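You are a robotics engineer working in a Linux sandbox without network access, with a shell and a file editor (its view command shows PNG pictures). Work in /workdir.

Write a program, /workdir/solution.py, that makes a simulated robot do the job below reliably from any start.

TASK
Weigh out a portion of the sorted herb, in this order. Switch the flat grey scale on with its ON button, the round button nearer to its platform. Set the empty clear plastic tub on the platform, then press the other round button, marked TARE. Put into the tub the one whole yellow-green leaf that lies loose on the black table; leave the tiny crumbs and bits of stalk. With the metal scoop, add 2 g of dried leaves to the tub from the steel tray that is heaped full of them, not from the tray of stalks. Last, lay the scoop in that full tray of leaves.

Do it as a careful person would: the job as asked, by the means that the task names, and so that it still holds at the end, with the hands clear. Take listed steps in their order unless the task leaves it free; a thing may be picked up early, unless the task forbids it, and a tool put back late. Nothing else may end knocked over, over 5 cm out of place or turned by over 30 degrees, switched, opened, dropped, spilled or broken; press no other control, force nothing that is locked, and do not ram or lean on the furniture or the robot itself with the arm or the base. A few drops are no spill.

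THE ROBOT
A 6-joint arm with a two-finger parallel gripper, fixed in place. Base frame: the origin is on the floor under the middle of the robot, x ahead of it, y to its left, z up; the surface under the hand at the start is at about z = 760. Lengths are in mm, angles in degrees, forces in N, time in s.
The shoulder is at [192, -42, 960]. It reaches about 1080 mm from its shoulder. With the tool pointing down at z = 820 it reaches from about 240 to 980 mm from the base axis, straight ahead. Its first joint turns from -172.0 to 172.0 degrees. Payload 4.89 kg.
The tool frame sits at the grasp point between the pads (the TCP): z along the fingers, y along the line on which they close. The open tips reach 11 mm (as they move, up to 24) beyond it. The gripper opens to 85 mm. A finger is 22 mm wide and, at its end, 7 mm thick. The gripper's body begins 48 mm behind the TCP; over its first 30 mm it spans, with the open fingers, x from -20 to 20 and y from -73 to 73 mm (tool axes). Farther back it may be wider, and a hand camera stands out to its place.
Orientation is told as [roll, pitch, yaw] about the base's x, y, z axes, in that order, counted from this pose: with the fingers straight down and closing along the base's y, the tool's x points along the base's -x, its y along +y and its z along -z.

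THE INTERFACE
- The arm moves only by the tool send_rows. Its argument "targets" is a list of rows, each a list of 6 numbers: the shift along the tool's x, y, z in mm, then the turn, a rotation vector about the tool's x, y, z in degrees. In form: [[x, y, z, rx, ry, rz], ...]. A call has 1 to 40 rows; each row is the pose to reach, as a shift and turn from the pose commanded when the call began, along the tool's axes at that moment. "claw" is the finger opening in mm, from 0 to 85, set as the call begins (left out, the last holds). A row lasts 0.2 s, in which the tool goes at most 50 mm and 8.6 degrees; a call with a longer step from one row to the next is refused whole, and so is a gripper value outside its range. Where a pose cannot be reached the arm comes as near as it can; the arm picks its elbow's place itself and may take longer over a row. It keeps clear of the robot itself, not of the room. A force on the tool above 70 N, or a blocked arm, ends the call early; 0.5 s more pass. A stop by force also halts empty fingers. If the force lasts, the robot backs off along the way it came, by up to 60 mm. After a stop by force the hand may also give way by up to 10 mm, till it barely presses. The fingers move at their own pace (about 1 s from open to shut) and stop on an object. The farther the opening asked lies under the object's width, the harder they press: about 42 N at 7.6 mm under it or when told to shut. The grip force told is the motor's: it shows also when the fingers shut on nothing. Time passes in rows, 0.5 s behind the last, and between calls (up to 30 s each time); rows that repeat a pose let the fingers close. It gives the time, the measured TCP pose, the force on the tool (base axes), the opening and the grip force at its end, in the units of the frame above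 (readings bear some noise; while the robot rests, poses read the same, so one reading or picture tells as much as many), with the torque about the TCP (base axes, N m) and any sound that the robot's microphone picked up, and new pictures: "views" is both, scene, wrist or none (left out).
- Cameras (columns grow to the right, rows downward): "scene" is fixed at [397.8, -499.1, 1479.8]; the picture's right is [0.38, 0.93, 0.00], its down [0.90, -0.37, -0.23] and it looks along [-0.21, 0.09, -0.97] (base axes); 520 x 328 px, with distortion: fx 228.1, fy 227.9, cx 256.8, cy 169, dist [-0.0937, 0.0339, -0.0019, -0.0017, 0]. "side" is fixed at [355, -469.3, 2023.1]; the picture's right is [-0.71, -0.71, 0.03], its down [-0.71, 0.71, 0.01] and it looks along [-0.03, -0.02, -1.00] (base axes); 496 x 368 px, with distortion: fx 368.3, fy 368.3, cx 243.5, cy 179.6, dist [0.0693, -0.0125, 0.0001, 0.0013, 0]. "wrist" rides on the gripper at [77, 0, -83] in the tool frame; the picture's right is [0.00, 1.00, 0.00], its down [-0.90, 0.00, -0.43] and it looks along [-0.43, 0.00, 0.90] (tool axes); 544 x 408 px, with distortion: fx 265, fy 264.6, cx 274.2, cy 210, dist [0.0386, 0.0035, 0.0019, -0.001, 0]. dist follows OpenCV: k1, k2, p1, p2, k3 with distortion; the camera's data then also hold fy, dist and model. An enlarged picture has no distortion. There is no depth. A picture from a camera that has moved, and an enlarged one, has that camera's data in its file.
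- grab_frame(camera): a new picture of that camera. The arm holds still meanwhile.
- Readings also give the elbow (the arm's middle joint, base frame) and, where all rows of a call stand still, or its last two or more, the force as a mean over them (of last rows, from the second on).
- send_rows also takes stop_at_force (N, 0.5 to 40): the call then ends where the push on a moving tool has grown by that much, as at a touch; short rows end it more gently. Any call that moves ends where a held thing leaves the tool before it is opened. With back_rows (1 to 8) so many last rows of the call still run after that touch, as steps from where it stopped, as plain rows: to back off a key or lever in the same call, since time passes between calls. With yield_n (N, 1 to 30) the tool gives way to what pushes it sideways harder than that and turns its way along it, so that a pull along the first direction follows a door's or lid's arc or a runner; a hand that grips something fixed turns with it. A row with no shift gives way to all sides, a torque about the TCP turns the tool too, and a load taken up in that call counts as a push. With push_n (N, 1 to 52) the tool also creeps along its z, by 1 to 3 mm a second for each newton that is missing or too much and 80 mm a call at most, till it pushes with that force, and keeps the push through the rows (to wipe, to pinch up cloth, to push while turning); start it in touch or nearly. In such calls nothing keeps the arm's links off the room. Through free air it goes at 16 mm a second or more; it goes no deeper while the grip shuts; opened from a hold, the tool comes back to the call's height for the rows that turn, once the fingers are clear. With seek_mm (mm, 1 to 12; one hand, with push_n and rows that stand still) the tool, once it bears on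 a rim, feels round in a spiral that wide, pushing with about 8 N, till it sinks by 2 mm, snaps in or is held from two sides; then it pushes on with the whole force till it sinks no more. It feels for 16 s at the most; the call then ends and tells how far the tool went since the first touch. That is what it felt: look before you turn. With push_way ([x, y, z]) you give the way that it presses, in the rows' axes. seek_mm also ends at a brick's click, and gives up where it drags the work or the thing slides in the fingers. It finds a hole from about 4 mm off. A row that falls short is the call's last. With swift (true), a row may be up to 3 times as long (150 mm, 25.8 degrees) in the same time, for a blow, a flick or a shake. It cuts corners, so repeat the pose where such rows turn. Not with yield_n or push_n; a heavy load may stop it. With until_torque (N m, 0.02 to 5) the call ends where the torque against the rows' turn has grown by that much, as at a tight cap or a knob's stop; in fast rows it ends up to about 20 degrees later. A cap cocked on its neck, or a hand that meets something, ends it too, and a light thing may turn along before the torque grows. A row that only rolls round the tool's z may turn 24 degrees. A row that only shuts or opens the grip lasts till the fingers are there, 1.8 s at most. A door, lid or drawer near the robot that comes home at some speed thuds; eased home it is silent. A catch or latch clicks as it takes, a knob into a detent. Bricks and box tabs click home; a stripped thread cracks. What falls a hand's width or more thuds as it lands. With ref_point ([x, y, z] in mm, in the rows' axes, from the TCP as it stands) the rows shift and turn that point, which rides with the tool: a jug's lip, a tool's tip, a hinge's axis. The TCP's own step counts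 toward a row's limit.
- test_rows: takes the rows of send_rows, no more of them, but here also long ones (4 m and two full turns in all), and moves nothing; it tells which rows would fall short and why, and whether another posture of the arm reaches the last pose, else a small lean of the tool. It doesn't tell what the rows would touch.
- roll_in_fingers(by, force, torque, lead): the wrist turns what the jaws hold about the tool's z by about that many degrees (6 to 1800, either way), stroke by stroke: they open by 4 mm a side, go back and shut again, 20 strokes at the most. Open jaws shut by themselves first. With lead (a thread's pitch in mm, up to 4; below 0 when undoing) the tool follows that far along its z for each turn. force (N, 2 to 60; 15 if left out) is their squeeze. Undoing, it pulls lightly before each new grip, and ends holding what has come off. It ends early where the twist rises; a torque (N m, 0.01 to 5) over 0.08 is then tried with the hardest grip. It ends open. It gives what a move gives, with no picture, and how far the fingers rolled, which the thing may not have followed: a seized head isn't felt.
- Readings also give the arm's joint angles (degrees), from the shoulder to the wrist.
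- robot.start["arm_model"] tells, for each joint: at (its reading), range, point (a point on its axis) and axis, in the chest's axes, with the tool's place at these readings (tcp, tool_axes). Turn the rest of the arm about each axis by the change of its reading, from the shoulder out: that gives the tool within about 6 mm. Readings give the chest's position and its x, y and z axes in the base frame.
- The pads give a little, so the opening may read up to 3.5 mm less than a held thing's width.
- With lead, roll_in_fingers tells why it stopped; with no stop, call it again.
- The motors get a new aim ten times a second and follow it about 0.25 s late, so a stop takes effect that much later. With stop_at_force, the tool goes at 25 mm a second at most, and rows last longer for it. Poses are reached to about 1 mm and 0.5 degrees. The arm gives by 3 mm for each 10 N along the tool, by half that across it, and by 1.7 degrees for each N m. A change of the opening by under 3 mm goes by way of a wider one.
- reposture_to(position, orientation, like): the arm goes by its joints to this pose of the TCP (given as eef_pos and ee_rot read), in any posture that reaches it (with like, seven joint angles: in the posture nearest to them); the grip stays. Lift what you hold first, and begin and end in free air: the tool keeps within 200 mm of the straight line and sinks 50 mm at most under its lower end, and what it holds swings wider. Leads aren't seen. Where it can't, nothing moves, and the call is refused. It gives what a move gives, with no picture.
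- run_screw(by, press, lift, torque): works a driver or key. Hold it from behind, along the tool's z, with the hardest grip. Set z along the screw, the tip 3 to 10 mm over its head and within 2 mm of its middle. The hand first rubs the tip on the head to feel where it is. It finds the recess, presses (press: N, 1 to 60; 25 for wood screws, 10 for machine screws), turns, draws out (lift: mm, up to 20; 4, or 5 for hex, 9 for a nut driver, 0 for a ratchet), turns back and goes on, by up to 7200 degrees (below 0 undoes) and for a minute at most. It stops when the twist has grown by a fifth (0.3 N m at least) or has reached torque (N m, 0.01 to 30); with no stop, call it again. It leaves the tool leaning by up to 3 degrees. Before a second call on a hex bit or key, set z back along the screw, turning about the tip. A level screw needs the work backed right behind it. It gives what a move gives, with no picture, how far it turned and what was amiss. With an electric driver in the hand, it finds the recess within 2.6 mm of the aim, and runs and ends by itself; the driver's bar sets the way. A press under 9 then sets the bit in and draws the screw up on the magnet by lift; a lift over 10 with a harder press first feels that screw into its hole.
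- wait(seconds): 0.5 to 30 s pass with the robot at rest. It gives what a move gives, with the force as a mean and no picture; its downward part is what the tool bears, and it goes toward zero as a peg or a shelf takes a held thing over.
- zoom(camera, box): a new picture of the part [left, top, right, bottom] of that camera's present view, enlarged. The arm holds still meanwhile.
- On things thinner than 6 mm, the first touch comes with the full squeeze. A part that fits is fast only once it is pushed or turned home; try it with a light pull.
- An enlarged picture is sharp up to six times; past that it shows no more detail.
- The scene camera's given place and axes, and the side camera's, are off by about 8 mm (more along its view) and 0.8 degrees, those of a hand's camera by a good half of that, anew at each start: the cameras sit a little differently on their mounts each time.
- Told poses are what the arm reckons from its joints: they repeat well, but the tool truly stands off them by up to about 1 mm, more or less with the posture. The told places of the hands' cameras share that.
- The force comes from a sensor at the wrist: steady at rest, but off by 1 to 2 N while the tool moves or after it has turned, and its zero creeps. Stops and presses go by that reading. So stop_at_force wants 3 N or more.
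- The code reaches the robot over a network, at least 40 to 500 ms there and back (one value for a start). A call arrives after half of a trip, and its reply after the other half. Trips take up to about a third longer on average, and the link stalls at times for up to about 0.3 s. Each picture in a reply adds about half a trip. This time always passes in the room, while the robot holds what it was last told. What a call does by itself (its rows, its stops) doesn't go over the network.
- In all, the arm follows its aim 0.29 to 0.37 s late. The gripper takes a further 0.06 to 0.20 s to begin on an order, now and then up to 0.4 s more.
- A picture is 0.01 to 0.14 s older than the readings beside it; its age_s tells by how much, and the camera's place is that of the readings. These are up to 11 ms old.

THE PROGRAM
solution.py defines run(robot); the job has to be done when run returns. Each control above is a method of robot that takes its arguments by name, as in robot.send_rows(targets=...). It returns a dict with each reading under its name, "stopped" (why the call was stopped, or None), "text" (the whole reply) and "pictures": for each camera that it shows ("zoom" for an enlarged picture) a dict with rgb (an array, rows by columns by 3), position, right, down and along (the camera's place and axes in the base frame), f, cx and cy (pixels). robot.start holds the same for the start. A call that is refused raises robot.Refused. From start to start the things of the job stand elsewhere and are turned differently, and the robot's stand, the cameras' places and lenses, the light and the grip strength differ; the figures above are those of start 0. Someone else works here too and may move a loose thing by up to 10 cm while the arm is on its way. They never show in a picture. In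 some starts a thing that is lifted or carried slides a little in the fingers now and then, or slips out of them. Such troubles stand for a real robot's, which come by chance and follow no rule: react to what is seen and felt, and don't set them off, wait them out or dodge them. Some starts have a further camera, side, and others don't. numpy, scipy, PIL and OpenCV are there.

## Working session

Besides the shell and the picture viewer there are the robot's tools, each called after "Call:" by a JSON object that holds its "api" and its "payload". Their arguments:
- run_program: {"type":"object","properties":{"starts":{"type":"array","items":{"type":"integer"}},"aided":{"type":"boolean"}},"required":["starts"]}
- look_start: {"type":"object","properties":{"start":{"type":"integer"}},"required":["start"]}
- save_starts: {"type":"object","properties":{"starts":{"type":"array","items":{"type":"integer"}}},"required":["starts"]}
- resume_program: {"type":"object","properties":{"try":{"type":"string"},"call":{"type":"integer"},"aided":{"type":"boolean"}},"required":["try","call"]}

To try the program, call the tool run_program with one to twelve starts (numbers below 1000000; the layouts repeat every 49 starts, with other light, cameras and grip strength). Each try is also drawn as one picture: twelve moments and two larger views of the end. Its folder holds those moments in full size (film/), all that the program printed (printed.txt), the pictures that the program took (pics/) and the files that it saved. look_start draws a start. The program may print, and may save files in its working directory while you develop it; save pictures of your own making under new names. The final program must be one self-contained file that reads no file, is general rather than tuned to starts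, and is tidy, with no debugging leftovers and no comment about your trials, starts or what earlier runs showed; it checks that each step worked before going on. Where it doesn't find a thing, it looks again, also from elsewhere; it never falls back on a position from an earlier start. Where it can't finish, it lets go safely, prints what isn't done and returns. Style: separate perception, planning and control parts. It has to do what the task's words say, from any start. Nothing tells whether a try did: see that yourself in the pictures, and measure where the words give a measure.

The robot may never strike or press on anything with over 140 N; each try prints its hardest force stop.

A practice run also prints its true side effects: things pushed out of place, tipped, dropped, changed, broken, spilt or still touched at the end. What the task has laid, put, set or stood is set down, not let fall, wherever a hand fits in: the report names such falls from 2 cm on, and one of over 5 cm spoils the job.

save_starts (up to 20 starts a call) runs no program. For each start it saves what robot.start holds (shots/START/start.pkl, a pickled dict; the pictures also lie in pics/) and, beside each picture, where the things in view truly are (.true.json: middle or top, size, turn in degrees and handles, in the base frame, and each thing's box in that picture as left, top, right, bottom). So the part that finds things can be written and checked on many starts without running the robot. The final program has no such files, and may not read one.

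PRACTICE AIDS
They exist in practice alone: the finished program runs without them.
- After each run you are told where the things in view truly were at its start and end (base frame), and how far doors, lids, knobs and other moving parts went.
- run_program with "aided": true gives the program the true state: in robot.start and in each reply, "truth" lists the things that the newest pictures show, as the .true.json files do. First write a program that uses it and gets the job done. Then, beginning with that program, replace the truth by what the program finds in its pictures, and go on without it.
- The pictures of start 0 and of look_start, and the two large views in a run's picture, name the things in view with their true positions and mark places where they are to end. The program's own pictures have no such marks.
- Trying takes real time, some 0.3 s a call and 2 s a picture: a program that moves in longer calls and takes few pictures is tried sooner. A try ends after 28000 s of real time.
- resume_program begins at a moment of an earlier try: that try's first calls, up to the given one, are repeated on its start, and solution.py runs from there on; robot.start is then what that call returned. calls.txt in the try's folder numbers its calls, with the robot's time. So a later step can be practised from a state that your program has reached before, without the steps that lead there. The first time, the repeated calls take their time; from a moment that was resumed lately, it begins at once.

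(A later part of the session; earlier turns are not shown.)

```bash
cd /workdir && ls && wc -l src/*.py && cat build.sh && cp -r src dev/src_035 && cat src/a_geometry.py src/b_vision.py
```

```text
__pycache__
build.sh
dev
pics
runs
shots
solution.py
src
start0
tools
view
  113 src/a_geometry.py
  274 src/b_vision.py
  274 src/c_things.py
  418 src/d_planning.py
  159 src/e_control.py
  554 src/f_job.py
   15 src/g_run.py
 1807 total
#!/bin/sh
cd /workdir; cat src/*.py $(for f in "$@"; do echo dev/$f.py; done) > solution.py; python3 -m py_compile solution.py && wc -l solution.py
"""Weighs out 2 g of dried herb: scale on, tub on it, tare, one leaf, scooped leaves, scoop into the tray.

Lengths are in mm, angles in degrees, forces in N and masses in g, all in the robot's base frame.
"""
from contextlib import suppress
from dataclasses import dataclass, replace
from itertools import product
from typing import NamedTuple

import cv2
import numpy as np
from scipy import fft
from scipy.spatial.transform import Rotation

# ======================================================================================================
# Geometry
# ======================================================================================================

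TABLE_Z = 760.0
UP = np.array([0.0, 0.0, 1.0])
TOOL_DOWN = np.diag([-1.0, 1.0, -1.0])
LENS_IN_TOOL = np.array([77.0, 0.0, -83.0])


def turn(axes, degrees):
    return Rotation.from_euler(axes, degrees, degrees=True).as_matrix()


def angle_between(axes, other):
    return float(np.degrees(np.arccos(np.clip((np.trace(axes.T @ other) - 1) / 2, -1, 1))))


def wrap(angle, period=360.0):
    return (angle + period / 2) % period - period / 2


def toward(heading):
    return np.array([np.cos(np.radians(heading)), np.sin(np.radians(heading)), 0.0])


def heading_of(vector):
    return float(np.degrees(np.arctan2(vector[1], vector[0])))


def tool_axes(heading, lean=0.0, roll=0.0):
    """Tool pointing down with its camera side toward `heading`; `lean` swings the fingertips that way."""
    return turn("z", heading + 180) @ TOOL_DOWN @ turn("y", lean) @ turn("x", roll)


def finger_reach(opening):
    """How far the fingertips stand out beyond the grasp point."""
    return 25 - 13 * (opening / 85) ** 2


class Pose(NamedTuple):
    position: np.ndarray
    axes: np.ndarray

    def at(self, local):
        return np.asarray(local, float) @ self.axes.T + self.position

    def __matmul__(self, inner):
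        return Pose(self.at(inner.position), self.axes @ inner.axes)

    @property
    def inverse(self):
        return Pose(-self.position @ self.axes, self.axes.T)

    def shifted(self, offset):
        return Pose(self.position + offset, self.axes)


def pose_of(reply):
    return Pose(np.array(reply["eef_pos"], float), turn("xyz", reply["ee_rot"]) @ TOOL_DOWN)


@dataclass
class Place:
    """Where a thing lies, and how well it matched its model there."""
    x: float
    y: float
    z: float = TABLE_Z
    yaw: float = 0.0
    pitch: float = 0.0
    roll: float = 0.0
    score: float = 0.0

    @classmethod
    def of(cls, pose):
        return cls(*pose.position, *Rotation.from_matrix(pose.axes).as_euler("ZYX", degrees=True))

    @property
    def origin(self):
        return np.array([self.x, self.y, self.z])

    @property
    def pose(self):
        return Pose(self.origin, turn("ZYX", [self.yaw, self.pitch, self.roll]))

    def at(self, local):
        return self.pose.at(local)

    def local(self, point):
        return self.pose.inverse.at(point)

    def distance(self, other):
        return float(np.hypot(self.x - other.x, self.y - other.y))

    def turned_like(self, other):
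        """The same place of a thing that looks alike from both ends, with the yaw nearer to the other's."""
        if abs(wrap(self.yaw - other.yaw)) <= 90:
            return self
        return replace(self, yaw=wrap(self.yaw + 180), pitch=-self.pitch, roll=-self.roll)


# ======================================================================================================
# Perception: cameras and outline matching
# ======================================================================================================

class View:
    """One picture and the camera that took it. `tool` and `opening` are given for the hand's camera."""

    def __init__(self, picture, tool=None, opening=85.0, mount=np.zeros(6)):
        self.rgb = np.ascontiguousarray(picture["rgb"], np.uint8)
        self.size = np.array(self.rgb.shape[1::-1])
        self.focal = np.array([picture["f"], picture.get("fy", picture["f"])], float)
        self.middle = np.array([picture["cx"], picture["cy"]], float)
        self.dist = np.array(picture.get("dist", np.zeros(5)), float)
        self.told_origin = np.array(picture["position"], float)
        self.told_axes = Rotation.from_matrix(
            np.column_stack([picture["right"], picture["down"], picture["along"]])).as_matrix()
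        self.tool = tool
        self.remount(mount)
        self.blur = max(1.0, self.focal[0] / 700)
        self.shade = cv2.GaussianBlur(np.log(self.rgb.mean(axis=2, dtype=np.float32) + 25), (0, 0), 0.6 * self.blur)
        self.clear = np.ones(self.shade.shape, np.uint8)
        if tool is not None:
            for part in finger_hulls(opening):
                self.hide(tool.at(part))

    def remount(self, mount):
        """Corrects the told camera by a shift (mm) and a turn (degrees) along its own axes."""
        self.origin = self.told_origin + self.told_axes @ mount[:3]
        self.axes = self.told_axes @ cv2.Rodrigues(np.radians(mount[3:]))[0]

    def hide(self, points):
        """Leaves out the part of the picture that a convex body covers."""
        corners = np.clip(self.project(points), -3000, 3000).astype(np.int32)
        cv2.fillConvexPoly(self.clear, cv2.convexHull(corners), 0)

    def dim_plants(self, grey):
        """Makes leaves look as dark as the table, so that steel stands out against them."""
        red, green, blue = np.moveaxis(cv2.medianBlur(self.rgb, 3) / np.float32(grey), -1, 0)
        steel = (blue - 2 * (np.minimum(red, green) - blue).clip(0)).clip(0) * np.float32(grey[2])
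        self.shade = cv2.GaussianBlur(np.log(steel + 40), (0, 0), 0.6 * self.blur)
        return self

    def project(self, points):
        local = (np.asarray(points, float) - self.origin) @ self.axes
        flat = local[..., :2] / np.maximum(local[..., 2:], 1e-3)
        if self.dist.any():
            x, y = flat[..., 0], flat[..., 1]
            square = np.minimum(x * x + y * y, 2.5)
            k1, k2, p1, p2, _ = self.dist
            radial = 1 + k1 * square + k2 * square ** 2
            x, y = np.clip(x, -2, 2), np.clip(y, -2, 2)
            flat = flat * radial[..., None] + np.stack([2 * p1 * x * y + p2 * (square + 2 * x * x),
                                                        p1 * (square + 2 * y * y) + 2 * p2 * x * y], -1)
        return self.middle + self.focal * flat

    def sample(self, image, pixels, blend=cv2.INTER_LINEAR):
        grid = np.atleast_2d(np.clip(pixels, -1e4, 1e4)).astype(np.float32)
        found = cv2.remap(image, grid.reshape(-1, grid.shape[-2], 2), None, blend, borderMode=cv2.BORDER_REPLICATE)
        return found.reshape(np.shape(pixels)[:-1] + image.shape[2:])

    def shows(self, pixels):
        inside = np.all((pixels > 2) & (pixels < self.size - 3), axis=-1)
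        return inside & (self.sample(self.clear, pixels, cv2.INTER_NEAREST) > 0)

    def on_table(self):
        """The spot of the table that lies in the middle of the picture's free part."""
        ray = self.axes @ [0, 0 if self.tool is None else -0.2, 1]
        return Place(*(self.origin + ray * (TABLE_Z - self.origin[2]) / min(ray[2], -0.3))[:2])

    def mm_per_pixel(self, point):
        return float(np.linalg.norm(point - self.origin) / self.focal[0])

    def flatten(self, image, points):
        """The image at a grid of points in space, and where that is in sight."""
        pixels = self.project(points)
        step = np.linalg.norm(points[0, 1] - points[0, 0]) / self.mm_per_pixel(points.mean(axis=(0, 1)))
        if step > 1.3:
            image = cv2.GaussianBlur(image, (0, 0), 0.4 * step)
        return self.sample(image, pixels), self.shows(pixels)


def box_corners(x, y, z):
    return np.array(np.meshgrid(x, y, z), float).reshape(3, -1).T


def finger_hulls(opening):
    """Convex bodies in the tool frame that hold the two fingers and their links."""
    half, tip = opening / 2, finger_reach(opening)
    for side in (-1, 1):
        yield np.vstack([box_corners((-12, 13), (side * (half - 2), side * (half + 11)), (tip,)),
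                         box_corners((-12, 13), (side * (half - 2), side * (half + 18)), (tip - 22, tip - 45))])
        yield np.vstack([box_corners((-14, 14), (side * half, side * (half + 32)), (tip - 42,)),
                         box_corners((-18, 18), (side * (half - 15), side * 70), (-62,))])


def grid_on(place, x, y, step, height):
    """Points on a level plane of a thing's own frame; rows run along its y, columns along its x."""
    xs, ys = np.meshgrid(np.arange(x[0], x[1] + step / 2, step), np.arange(y[0], y[1] + step / 2, step))
    return place.at(np.stack([xs, ys, np.full_like(xs, height)], -1))


@dataclass
class Outline:
    """Points on a thing's edges, the outward direction at each, and which side is brighter (0: either)."""
    points: np.ndarray
    outward: np.ndarray
    along: np.ndarray
    inner_brighter: np.ndarray

    @classmethod
    def through(cls, corners, inner_brighter=0, spacing=4.0):
        """An open line through the corners, which has the inside on its left as seen from above."""
        corners = np.asarray(corners, float)
        way = np.r_[0, np.cumsum(np.linalg.norm(np.diff(corners, axis=0), axis=1))]
        ends = np.linspace(0, way[-1], max(2, int(round(way[-1] / spacing)) + 1))
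        line = np.column_stack([np.interp(ends, way, column) for column in corners.T])
        along = np.diff(line, axis=0)
        along /= np.linalg.norm(along, axis=1, keepdims=True)
        return cls((line[1:] + line[:-1]) / 2, np.cross(along, UP), along, np.full(len(along), float(inner_brighter)))

    @classmethod
    def rounded(cls, x, y, radius, height, inner_brighter=0, spacing=4.0):
        corners = []
        for quarter, (cx, cy) in enumerate([(x[1] - radius, y[1] - radius), (x[0] + radius, y[1] - radius),
                                            (x[0] + radius, y[0] + radius), (x[1] - radius, y[0] + radius)]):
            corners += [[cx, cy, height] + radius * toward(90 * quarter + angle) for angle in range(0, 91, 10)]
        return cls.through(corners + corners[:1], inner_brighter, spacing)

    def __add__(self, other):
        return Outline(*(np.concatenate(pair) for pair in zip(vars(self).values(), vars(other).values())))

    def part(self, chosen):
        return Outline(*(values[chosen] for values in vars(self).values()))

    def placed(self, pose):
        return Outline(pose.at(self.points), self.outward @ pose.axes.T, self.along @ pose.axes.T, self.inner_brighter)


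def edge_field(view, points):
    """Per grid point: the direction of the edge there and its doubled angle, both fading for weak edges."""
    shade, seen = view.flatten(view.shade, points)
    gx, gy = (cv2.Sobel(shade, cv2.CV_32F, *order, scale=0.125) for order in ((1, 0), (0, 1)))
    size = np.sqrt(gx * gx + gy * gy + 0.03 ** 2)
    seen = cv2.erode(seen.astype(np.uint8), np.ones((3, 3), np.uint8))
    gx, gy = gx / size * seen, gy / size * seen
    return np.dstack([gx, gy, gx * gx - gy * gy, 2 * gx * gy])


def search(views, outline, near, reach, headings, step, count):
    """The places within `reach` of `near`, and as high and tilted, where an outline best matches the views."""
    outline = outline.placed(replace(near, x=0, y=0, z=0, yaw=0).pose)
    levels = np.round(outline.points[:, 2] / 15)
    radius = int(np.linalg.norm(outline.points[:, :2], axis=1).max() / step) + 2
    cells = int(reach / step)
    side = cv2.getOptimalDFTSize(2 * (cells + radius) + 1)
    span = np.array([-cells - radius, side - 1 - cells - radius]) * step
    spectra = {}
    for level in np.unique(levels):
        points = grid_on(Place(*near.origin), span, span, step, outline.points[levels == level, 2].mean())
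        spectra[level] = fft.rfft2(np.mean([edge_field(view, points) for view in views], axis=0), axes=(0, 1))
    best = np.full((2 * cells + 1,) * 2, -np.inf)
    best_heading = np.zeros_like(best)
    for heading in headings:
        turned, total = outline.placed(Pose(np.zeros(3), turn("z", heading))), 0
        nx, ny = (turned.outward[:, :2] / np.linalg.norm(turned.outward[:, :2], axis=1, keepdims=True)).T
        either = turned.inner_brighter == 0
        weights = np.column_stack([-nx * turned.inner_brighter, -ny * turned.inner_brighter,
                                   (nx * nx - ny * ny) * either, 2 * nx * ny * either])
        column, row = np.round(turned.points[:, :2] / step).astype(int).T + radius
        for level, spectrum in spectra.items():
            stencil, chosen = np.zeros((side, side, 4), np.float32), levels == level
            np.add.at(stencil, (row[chosen], column[chosen]), weights[chosen])
            total = total + (spectrum * fft.rfft2(stencil, axes=(0, 1)).conj()).sum(axis=2)
        match = fft.irfft2(total, (side, side))[:len(best), :len(best)] / len(levels)
        best_heading[match > best] = heading
        best = np.maximum(best, match)
    places = []
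    for _ in range(count):
        row, column = np.unravel_index(np.argmax(best), best.shape)
        places.append(replace(near, x=near.x + (column - cells) * step, y=near.y + (row - cells) * step,
                              yaw=best_heading[row, column]))
        cv2.circle(best, (int(column), int(row)), int(20 / step), -1.0, -1)
    return places


def nearest_edges(view, outline, reach):
    """For each outline point in sight: the nearest fitting edge, its normal in the picture and its strength."""
    pixels = view.project(outline.points)
    along = view.project(outline.points + outline.along) - pixels
    along /= np.linalg.norm(along, axis=1, keepdims=True) + 1e-9
    normals = along[:, ::-1] * [1, -1]
    outward = np.sum((view.project(outline.points + outline.outward) - pixels) * normals, axis=1)
    normals *= np.where(outward < 0, -1, 1)[:, None]
    unit = view.blur
    reach = max(reach / view.mm_per_pixel(outline.points.mean(axis=0)), 1.2 * unit)
    offsets = np.arange(-np.ceil(2 * reach / unit) - 2, np.ceil(2 * reach / unit) + 3) * unit / 2
    line = pixels[:, None] + offsets[:, None] * normals[:, None]
    strips = [view.sample(view.shade, line + side * unit * along[:, None]) for side in (-1.5, 0, 1.5)]
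    profile = np.mean(strips, axis=0)
    fall = profile[:, :-2] - profile[:, 2:]
    slant = np.abs(strips[0] - strips[2])[:, 1:-1] / 3
    fall = np.where(outline.inner_brighter[:, None] == 0, np.abs(fall), fall * outline.inner_brighter[:, None])
    before, peak, after = fall[:, :-2], fall[:, 1:-1], fall[:, 2:]
    strength = np.clip(peak - slant[:, 1:-1], 0, None) * (peak >= before) * (peak >= after)
    strength /= strength + 0.02
    best = np.argmax(strength * np.exp(-0.5 * (offsets[2:-2] / reach) ** 2), axis=1)
    pick = np.arange(len(best)), best
    nudge = (after - before)[pick] / (2 * (2 * peak - before - after)[pick] + 1e-9)
    found = offsets[2:-2][best] + np.clip(nudge, -0.5, 0.5) * unit / 2
    seen = view.shows(pixels) & view.shows(line[:, 0]) & view.shows(line[:, -1])
    return pixels + found[:, None] * normals, normals, strength[pick] * seen, seen


def fit(views, shape, guess, slack, reaches=(8, 5, 3, 2, 1.5)):
    """Adjusts numbers until the outline shape(numbers) lies on the views' edges; `slack` is their leeway."""
    guess, numbers = np.array(guess, float), np.array(guess, float)
    for reach in reaches:
        outline = shape(numbers)
        edges = [nearest_edges(view, outline, reach) for view in views]
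        softness = [max(0.35 * reach / view.mm_per_pixel(outline.points.mean(axis=0)), 0.5 * view.blur)
                    for view in views]
        strength = np.concatenate([edge[2] for edge in edges])

        def misses(trial):
            points = shape(trial).points
            return np.concatenate([np.sum((view.project(points) - edge[0]) * edge[1], axis=1) / soft
                                   for view, edge, soft in zip(views, edges, softness)])

        miss = misses(numbers)
        slopes = np.column_stack([(misses(numbers + 0.01 * step) - miss) / 0.01 for step in np.diag(slack)])
        drift, change = (numbers - guess) / slack, np.zeros(len(guess))
        for _ in range(4):
            weights = 0.2 * strength / (1 + (miss + slopes @ change) ** 2)
            change = -np.linalg.solve(slopes.T @ (slopes * weights[:, None]) + np.eye(len(guess)),
                                      slopes.T @ (weights * miss) + drift)
        numbers = numbers + change * slack
    shape(numbers)
    return numbers


def agreement(views, outline):
    """How well an outline lies on the views' edges, from 0 to 1; less where under half of it is in sight."""
    total = shown = 0.0
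    for view in views:
        edges, _, strength, seen = nearest_edges(view, outline, 1.5)
        miss = np.linalg.norm(edges - view.project(outline.points), axis=1)
        leeway = max(0.8 * view.blur, 1.0 / view.mm_per_pixel(outline.points.mean(axis=0)))
        total += np.sum(strength * np.exp(-0.5 * (miss / leeway) ** 2))
        shown += seen.sum()
    return float(total / max(shown, 0.5 * len(outline.points)))


def refine(views, outline, place, reaches=(8, 5, 3, 2, 1.5), **leeway):
    """Fits a thing's x, y and yaw to the views, and also its z, pitch or roll where they are given leeway."""
    leeway = dict(x=10.0, y=10.0, yaw=8.0) | leeway

    def moved(numbers):
        return replace(place, **dict(zip(leeway, map(float, numbers))))

    found = moved(fit(views, lambda numbers: outline.placed(moved(numbers).pose),
                      [getattr(place, name) for name in leeway], np.array(list(leeway.values())), reaches))
    return replace(found, score=agreement(views, outline.placed(found.pose)))


def best_first(places):
    return sorted(places, key=lambda place: -place.score)


def locate(views, outline, near, reach, headings, step=3.0, count=4):
    """Searches for an outline and refines the best matches."""
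    rough = search(views, outline, near, reach, headings, step, count)
    return best_first(refine(views, outline, place) for place in rough)
```

```bash
cd /workdir && cat src/c_things.py
```

```text
# ======================================================================================================
# Perception: the things of the job
# ======================================================================================================

# The scale's frame: origin on the table under the middle of the platform, x away from the display.
PLATFORM_HEIGHT = 21.0
ON_BUTTON, TARE_BUTTON = np.array([-98.0, -15.0, 19.0]), np.array([-119.0, -15.0, 19.0])
DISPLAY_MIDDLE = np.array([-108.0, 35.0, 18.0])
DISPLAY = (Outline.rounded((-126.2, -89.7), (-3.3, 74.2), 1, 18.2, -1, spacing=3)
           + Outline.rounded((-122.7, -93.4), (1.2, 69.5), 1, 18.3, 1, spacing=3)
           + Outline.rounded((-141.7, -84.7), (-41.7, 77.7), 1, 18, spacing=3))
SCALE = (DISPLAY + Outline.rounded((-148.3, 85), (-82.7, 82.7), 12, 16.3)
         + Outline.rounded((-77.2, 76), (-73.8, 73.8), 13, PLATFORM_HEIGHT))

# The tub's frame has y along its length, a tray's frame has x along its length.
TUB_HALF, TUB_HEIGHT = np.array([73.6, 93.6]), 44.7
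TUB = (Outline.rounded((-73.6, 73.6), (-93.6, 93.6), 24, TUB_HEIGHT, 1)
       + Outline.rounded((-69.3, 69.3), (-89.2, 89.2), 20, TUB_HEIGHT, -1)
       + Outline.rounded((-57.9, 57.9), (-77.7, 77.7), 14, 1.2, -1, spacing=6)
       + Outline.rounded((-54, 54), (-73.8, 73.8), 12, 1.2, 1, spacing=6))
TRAY = (Outline.rounded((-160, 160), (-113, 113), 32, 44, 1, spacing=6)
        + Outline.rounded((-147, 147), (-100, 100), 20, 44, 0, spacing=6))

# The scoop's frame: origin in the middle of the back plate's top edge, x toward the lip, z out of the bowl.
SCOOP_LIP = np.array([102.0, 0.0, -19.7])
SCOOP_NECK = np.array([-30.0, 0.0, -5.7])
SCOOP_DEPTH, RESTING_ROLL = 27.5, 12.8
SCOOP_RIM = np.array([[0, -30, 0]] + [[59.5 + 42.5 * np.cos(a) ** 0.72, 30 * np.sin(a), -19.7 * np.cos(a) ** 0.86]
                                      for a in np.radians(np.linspace(-89.9, 89.9, 25))] + [[0, 30, 0]])
HANDLE_SIDE = np.array([[-4, 6.5, -5.7], [-16, 6, -5.7], [-30, 7.5, -5.7], [-44, 10, -5.7], [-54, 10.3, -5.7],
                        [-62, 7.5, -5.7], [-66, 2.5, -5.7]])
SCOOP_POINTS = np.vstack([SCOOP_RIM, HANDLE_SIDE - [0, 0, 11],
                          box_corners(range(0, 81, 10), (-10, 0, 10), (1 - SCOOP_DEPTH,))])
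BOWL = Outline.through(SCOOP_RIM, spacing=3) + Outline.through([[0, 30, 0], [0, -30, 0]], spacing=2.5)
SCOOP = BOWL + Outline.through(np.vstack([HANDLE_SIDE, HANDLE_SIDE[::-1] * [1, -1, 1]]))
SCOOP_ON_TABLE = replace(SCOOP, inner_brighter=np.ones(len(SCOOP.points)))

LEAF_LENGTH, LEAF_WIDTH = 44.0, 26.0


def accepted(places, least):
    places = best_first(places)
    return places[0] if places and places[0].score >= least else None


def find_scale(view, near, reach):
    return accepted(locate([view], SCALE, near, reach, range(0, 360, 6), step=5, count=3), 0.42)


def find_display(view, scale):
    """The scale's place as its display alone shows it, within a few mm of the known one."""
    rough, = search([view], DISPLAY, scale, 9, [scale.yaw], 1.0, 1)
    return accepted([refine([view], DISPLAY, place, (3, 2, 1.5)) for place in (rough, scale)], 0.5)


def display_in_place(view, scale):
    seen = find_display(view, scale)
    return bool(seen) and np.linalg.norm(seen.at(DISPLAY_MIDDLE) - scale.at(DISPLAY_MIDDLE)) < 5


def calibrate(views, scale):
    """The hand camera's true seat on its mount and the scale's place, from views of the scale."""
    def shape(numbers):
        for view in views:
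            view.remount(numbers[3:])
        return SCALE.placed(Place(numbers[0], numbers[1], yaw=numbers[2]).pose)

    numbers = fit(views, shape, np.r_[scale.x, scale.y, scale.yaw, np.zeros(6)],
                  np.array([15, 15, 3, 4, 4, 7, 0.5, 0.5, 0.5]), (14, 10, 7, 5, 3, 2, 1.5, 1.5))
    poorest = min(agreement([view], shape(numbers)) for view in views)
    return numbers[3:], Place(numbers[0], numbers[1], yaw=numbers[2], score=poorest)


def find_tub(view, near, reach):
    """The tub, standing on the table, on the platform or aslant between the two."""
    level = [place for height in (0, PLATFORM_HEIGHT)
             for place in locate([view], TUB, Place(near.x, near.y, TABLE_Z + height), reach, range(0, 180, 5))]
    best = best_first(level)[0]
    aslant = [refine([view], TUB, replace(best, z=TABLE_Z + 14, pitch=pitch, roll=roll), z=8, pitch=6, roll=6)
              for pitch, roll in ((0, 0), (11, 0), (-11, 0), (0, 10), (0, -10))]
    tub = accepted([best] + [replace(place, score=place.score - 0.08) for place in aslant], 0.48)
    return tub and tub.turned_like(near)


def find_scoop(view, near, reach, taken):
    """The scoop, lying on its bowl on the table; `taken` tells the spots where other things stand."""
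    near = Place(near.x, near.y, TABLE_Z + SCOOP_DEPTH)
    rough = search([view], SCOOP_ON_TABLE, near, reach, range(0, 360, 6), 3, 6)
    return accepted([refine([view], SCOOP_ON_TABLE, replace(place, roll=roll), roll=6.0) for place in rough
                     if not taken(place.at([30, 0, 0])) for roll in (RESTING_ROLL, -RESTING_ROLL)], 0.48)


def judge_scoop(views, place):
    """Scores a place by all parts of the outline together, so that two straight edges do not pass for a scoop."""
    x, y, _ = SCOOP.points.T
    side, handle = (x > 1) & (x < 70), x < -1
    parts = (x >= 70, np.abs(x) <= 1, side & (y > 0), side & (y < 0), handle & (y > 0), handle & (y <= 0))
    scores = np.array([agreement(views, SCOOP.part(part).placed(place.pose)) for part in parts])
    sunk = place.at(SCOOP_POINTS)[:, 2].min() < TABLE_Z - 7
    return replace(place, score=0.0 if sunk else float(np.exp(np.log(scores + 0.05).mean()) - 0.05))


def find_fallen_scoop(views, near, reach):
    """The likeliest pose of the scoop, also on other things or upside down, from views from several sides."""
    def both_ways_up(places):
        return [judge_scoop(views, refine(views, SCOOP, replace(place, roll=roll), z=12, pitch=12, roll=15))
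                for place in places for roll in (0, 180)]

    levels = ((8, 3), (28, 3), (48, 3), (68, 3), (45, 22), (62, 22), (80, 22), (30, -15), (50, -15))
    fits = both_ways_up([near] + [
        place for (height, pitch), outline in product(levels, (SCOOP, SCOOP_ON_TABLE))
        for place in search(views, outline, Place(near.x, near.y, TABLE_Z + height, pitch=pitch), reach,
                            range(0, 360, 6), 3, 2)])
    best = best_first(fits)[0]
    fits += both_ways_up(Place(*best.at([along, 0, 0]) + UP * up, best.yaw, best.pitch + tilt)
                         for along, up, tilt in product((-6, 6), (-7, 7), (-7, 7)))
    return accepted(fits, 0.36)


def lies_flat(scoop):
    """Whether the scoop rests on its bowl on the bare table."""
    return abs(scoop.z - TABLE_Z - SCOOP_DEPTH) < 6 and abs(scoop.pitch) < 7 and abs(wrap(scoop.roll)) < 26


def scoop_in_hand(view, hold):
    """The scoop's pose in the tool frame as the view shows it, near `hold`; None if it is not made out."""
    def slid(numbers):
        shift, spin = hold.axes @ numbers[:3], cv2.Rodrigues(hold.axes @ np.radians(numbers[3:]))[0]
        return Pose(shift, spin) @ hold

    def shape(numbers):
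        return BOWL.placed(view.tool @ slid(numbers))

    fits = []
    for roll, pitch in ((0, 0), (0, -6), (12, 0), (-12, 0), (0, 6), (0, 12), (0, 18), (0, 25), (0, 32)):
        numbers = fit([view], shape, [0, 0, 0, roll, pitch, 0], np.array([3, 1.5, 2, 10, 8, 3]), (5, 3, 2, 1.5, 1))
        fits.append((agreement([view], shape(numbers)) - 0.002 * np.linalg.norm(numbers[3:]), slid(numbers)))
    score, found = max(fits, key=lambda entry: entry[0])
    return found if score > 0.42 else None


def platform_colour(views, scale):
    """The grey of the scale's platform, against which other colours are judged."""
    points = grid_on(scale, (-55, 55), (-55, 55), 5, PLATFORM_HEIGHT)
    colours = [np.median(view.sample(view.rgb, view.project(points)), axis=(0, 1)) for view in views]
    return sorted(colours, key=sum)[(len(colours) - 1) // 2]


def plant_mask(rgb, grey, least=0.2):
    """Where a picture is yellow-green to tan."""
    red, green, blue = np.moveaxis(rgb.astype(np.float32) / grey.astype(np.float32), -1, 0)
    lesser, redness = np.minimum(red, green), np.log((red + 0.05) / (green + 0.05))
    return ((lesser - blue) / (lesser + 0.1) > least) & (redness > -0.1) & (redness < 0.45)


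def find_leaf(view, near, reach, grey):
    """The whole leaf that lies by itself; its yaw runs along its length."""
    step = float(np.clip(view.mm_per_pixel(near.origin), 0.8, 1.5))
    points = grid_on(Place(*near.origin), (-reach, reach), (-reach, reach), step, 4)
    rgb, seen = view.flatten(view.rgb, points)
    mask = (plant_mask(rgb, grey, 0.24) & seen).astype(np.uint8)
    solid = cv2.morphologyEx(mask, cv2.MORPH_OPEN, cv2.getStructuringElement(cv2.MORPH_ELLIPSE, (5, 5)))
    count, labels, stats, _ = cv2.connectedComponentsWithStats(solid)
    leaves = []
    for label in range(1, count):
        if not 350 < stats[label, cv2.CC_STAT_AREA] * step ** 2 < 1100:
            continue
        blob = points[labels == label][:, :2]
        spread, ways = np.linalg.eigh(np.cov(blob.T))
        width, length = 4 * np.sqrt(spread)
        leaf = Place(*blob.mean(axis=0), near.z, heading_of(ways[:, 1]))
        ring = view.project(leaf.at([toward(a) * [32, 25, 0] + UP * 4 for a in range(0, 360, 10)]))
        crowded = np.mean(plant_mask(view.sample(view.rgb, ring), grey, 0.24))
        leaf.score = float(np.exp(-((length - 38) / 9) ** 2 - ((width - 23) / 7) ** 2 - (crowded / 0.25) ** 2))
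        leaves.append(leaf.turned_like(near))
    return accepted(leaves, 0.55)


def find_trays(view, grey):
    """The steel trays in a view, fullest first; a tray's score is the share of its floor under herb."""
    trays = []
    for tray in locate([view], TRAY, view.on_table(), 400, range(0, 180, 4), step=4, count=6):
        if tray.score > 0.45 and all(tray.distance(other) > 200 for other in trays):
            rgb, seen = view.flatten(view.rgb, grid_on(tray, (-120, 120), (-75, 75), 4, 22))
            trays.append(replace(tray, score=(plant_mask(rgb, grey) & seen).sum() / max(seen.sum(), seen.size / 2)))
    return best_first(trays)


def has_moved(view, outline, place):
    """Whether an outline matches clearly better some way off its known place."""
    stayed = refine([view], outline, place, (4, 3, 2, 1.5), x=3, y=3, yaw=2)
    other = locate([view], outline, place, 130, place.yaw + np.arange(-30, 31, 5), count=2)[0]
    return other.distance(place) > 12 and other.score > stayed.score + 0.08


def herb_in_tub(view, tub, grey):
    """The points of the tub's floor that lie under leaves, one for each square mm."""
    points = grid_on(tub, (-62, 62), (-82, 82), 1.0, 5)
    rgb, seen = view.flatten(view.rgb, points)
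    return points[plant_mask(rgb, grey) & seen]


def load_mask(views, hold, grey):
    """Leaves on the held scoop: they keep their place in pictures between which the hand has moved."""
    first = views[0]
    margin = np.vstack([SCOOP_RIM, SCOOP_RIM[1:-1] * [1.2, 1.5, 1], SCOOP_RIM[1:-1] * [1.2, 1.5, 0]])
    region = np.zeros(first.shade.shape, np.uint8)
    cv2.fillConvexPoly(region, cv2.convexHull(first.project((first.tool @ hold).at(margin)).astype(np.int32)), 1)
    mask = region > 0
    for view in views:
        mask &= plant_mask(cv2.GaussianBlur(view.rgb, (0, 0), 0.8), grey, 0.22)
    for view in views[1:]:
        change = first.shade - view.shade
        change -= cv2.GaussianBlur(change, (0, 0), 3)
        detail = first.shade + view.shade
        detail -= cv2.GaussianBlur(detail, (0, 0), 3)
        mask &= cv2.GaussianBlur(change ** 2, (0, 0), 2.5) < 0.2 * cv2.GaussianBlur(detail ** 2, (0, 0), 2.5)
    return cv2.morphologyEx(mask.astype(np.uint8), cv2.MORPH_OPEN, np.ones((2, 2), np.uint8))


def load_area(views, hold, grey):
    """The area, in square mm, of the leaves that the held scoop carries."""
    bowl = (views[0].tool @ hold).at([60, 0, -15])
    depth = (bowl - views[0].origin) @ views[0].axes[:, 2]
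    return float(load_mask(views, hold, grey).sum() * (depth / views[0].focal[0]) ** 2)


DIGIT_ROWS = """
    ...+++... ...+##... ...+++... ..++#++.. .....++.. .+######. ...+#++.. .###++++. ..++#++.. ..+###+..
    ..#####.. ..+###... .+#####+. .+#####+. ....+##.. .###++++. ..#####+. .#######. .+##+###. .###+##+.
    .+#+.+#+. .#####... .##...##. .##...##. ...+###.. .##...... .+#+.+##. ......##. .##...##. .##...##.
    .##...##. .#+.##... ......##. ......##. ...#++#.. .##...... .##...... .....+#+. .##...##. +##...+#.
    .##...##. ....##... ......##. .....+##. ..+#.+#.. .##+##+.. +##.+++.. .....##.. .+#+.+##. +##...+#+
    .##...##. ....##... .....##+. ...+##+.. .+#..+#.. .#######. +######+. ....+#... ..#####.. .##+.+##.
    .##...##. ....##... ....##+.. ...+###+. .#+..+#.. .++...##+ +##+.+##. ....##... .+#+++#+. .+#####+.
    .##...##. ....##... ...##.... ......##. +#+..##+. ......+#+ +##...##+ ...+#+... +##...##+ ..+++.++.
    .##...##. ....##... ..##..... .+....##+ +#######+ ......+#+ .##...##+ ...##.... +#+...+#+ ......#+.
    .+#+.+#+. ....##... .##+..... +##...##+ .....##+. +##...##+ .##+..##. ..+##.... +##...##+ .##..+#+.
    ..#####.. .#######+ +#######. .#######. .....+#+. .#######. .+#####+. ..+#+.... .###+###. .+#####+.
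    ...+++... .#######+ .+++++++. ..+###+.. ......+.. ..+###+.. ...+#++.. ..+++.... ..++#++.. ..+###+..
"""
DIGITS = [cv2.resize(np.float32([[".+#".index(dot) for dot in row] for row in DIGIT_ROWS.split()[digit::10]]),
                     None, fx=4, fy=4, interpolation=cv2.INTER_LINEAR) for digit in range(10)]
BLANK = "blank"


def read_display(view, scale):
    """The grams on the scale's display, BLANK if it is switched off, None if it cannot be read."""
    scale = find_display(view, scale)
    if scale is None:
        return None
    step, pitch = 0.4, 14.2
    across, down = np.meshgrid(np.arange(69, 2, -step), np.arange(-93.4, -122, -step))
    points = scale.at(np.stack([down, across, np.full_like(down, 18.3)], -1))
    shade, seen = view.flatten(view.shade, points)
    if not seen.all():
        return None
    ink = cv2.morphologyEx(shade, cv2.MORPH_BLACKHAT, cv2.getStructuringElement(cv2.MORPH_ELLIPSE, (19, 19)))
    readings = []
    for count in (1, 2):
        number, worst = 0, 1.0
        for place in range(count):
            column = int(round((69 - 46.8 + (place - (count - 1) / 2) * pitch) / step))
            cell = ink[1:60, column - 23:column + 23]
            matches = [cv2.matchTemplate(cell, digit, cv2.TM_CCOEFF_NORMED).max() for digit in DIGITS]
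            number, worst = 10 * number + int(np.argmax(matches)), min(worst, max(matches))
        readings.append((worst, number))
    match, number = max(readings)
    if match > 0.78:
        return number
    glare = np.mean(view.flatten(view.rgb, points)[0].min(axis=2) > 235)
    return BLANK if np.percentile(ink[8:52, 45:150], 90) < 0.05 and glare < 0.05 else None
```

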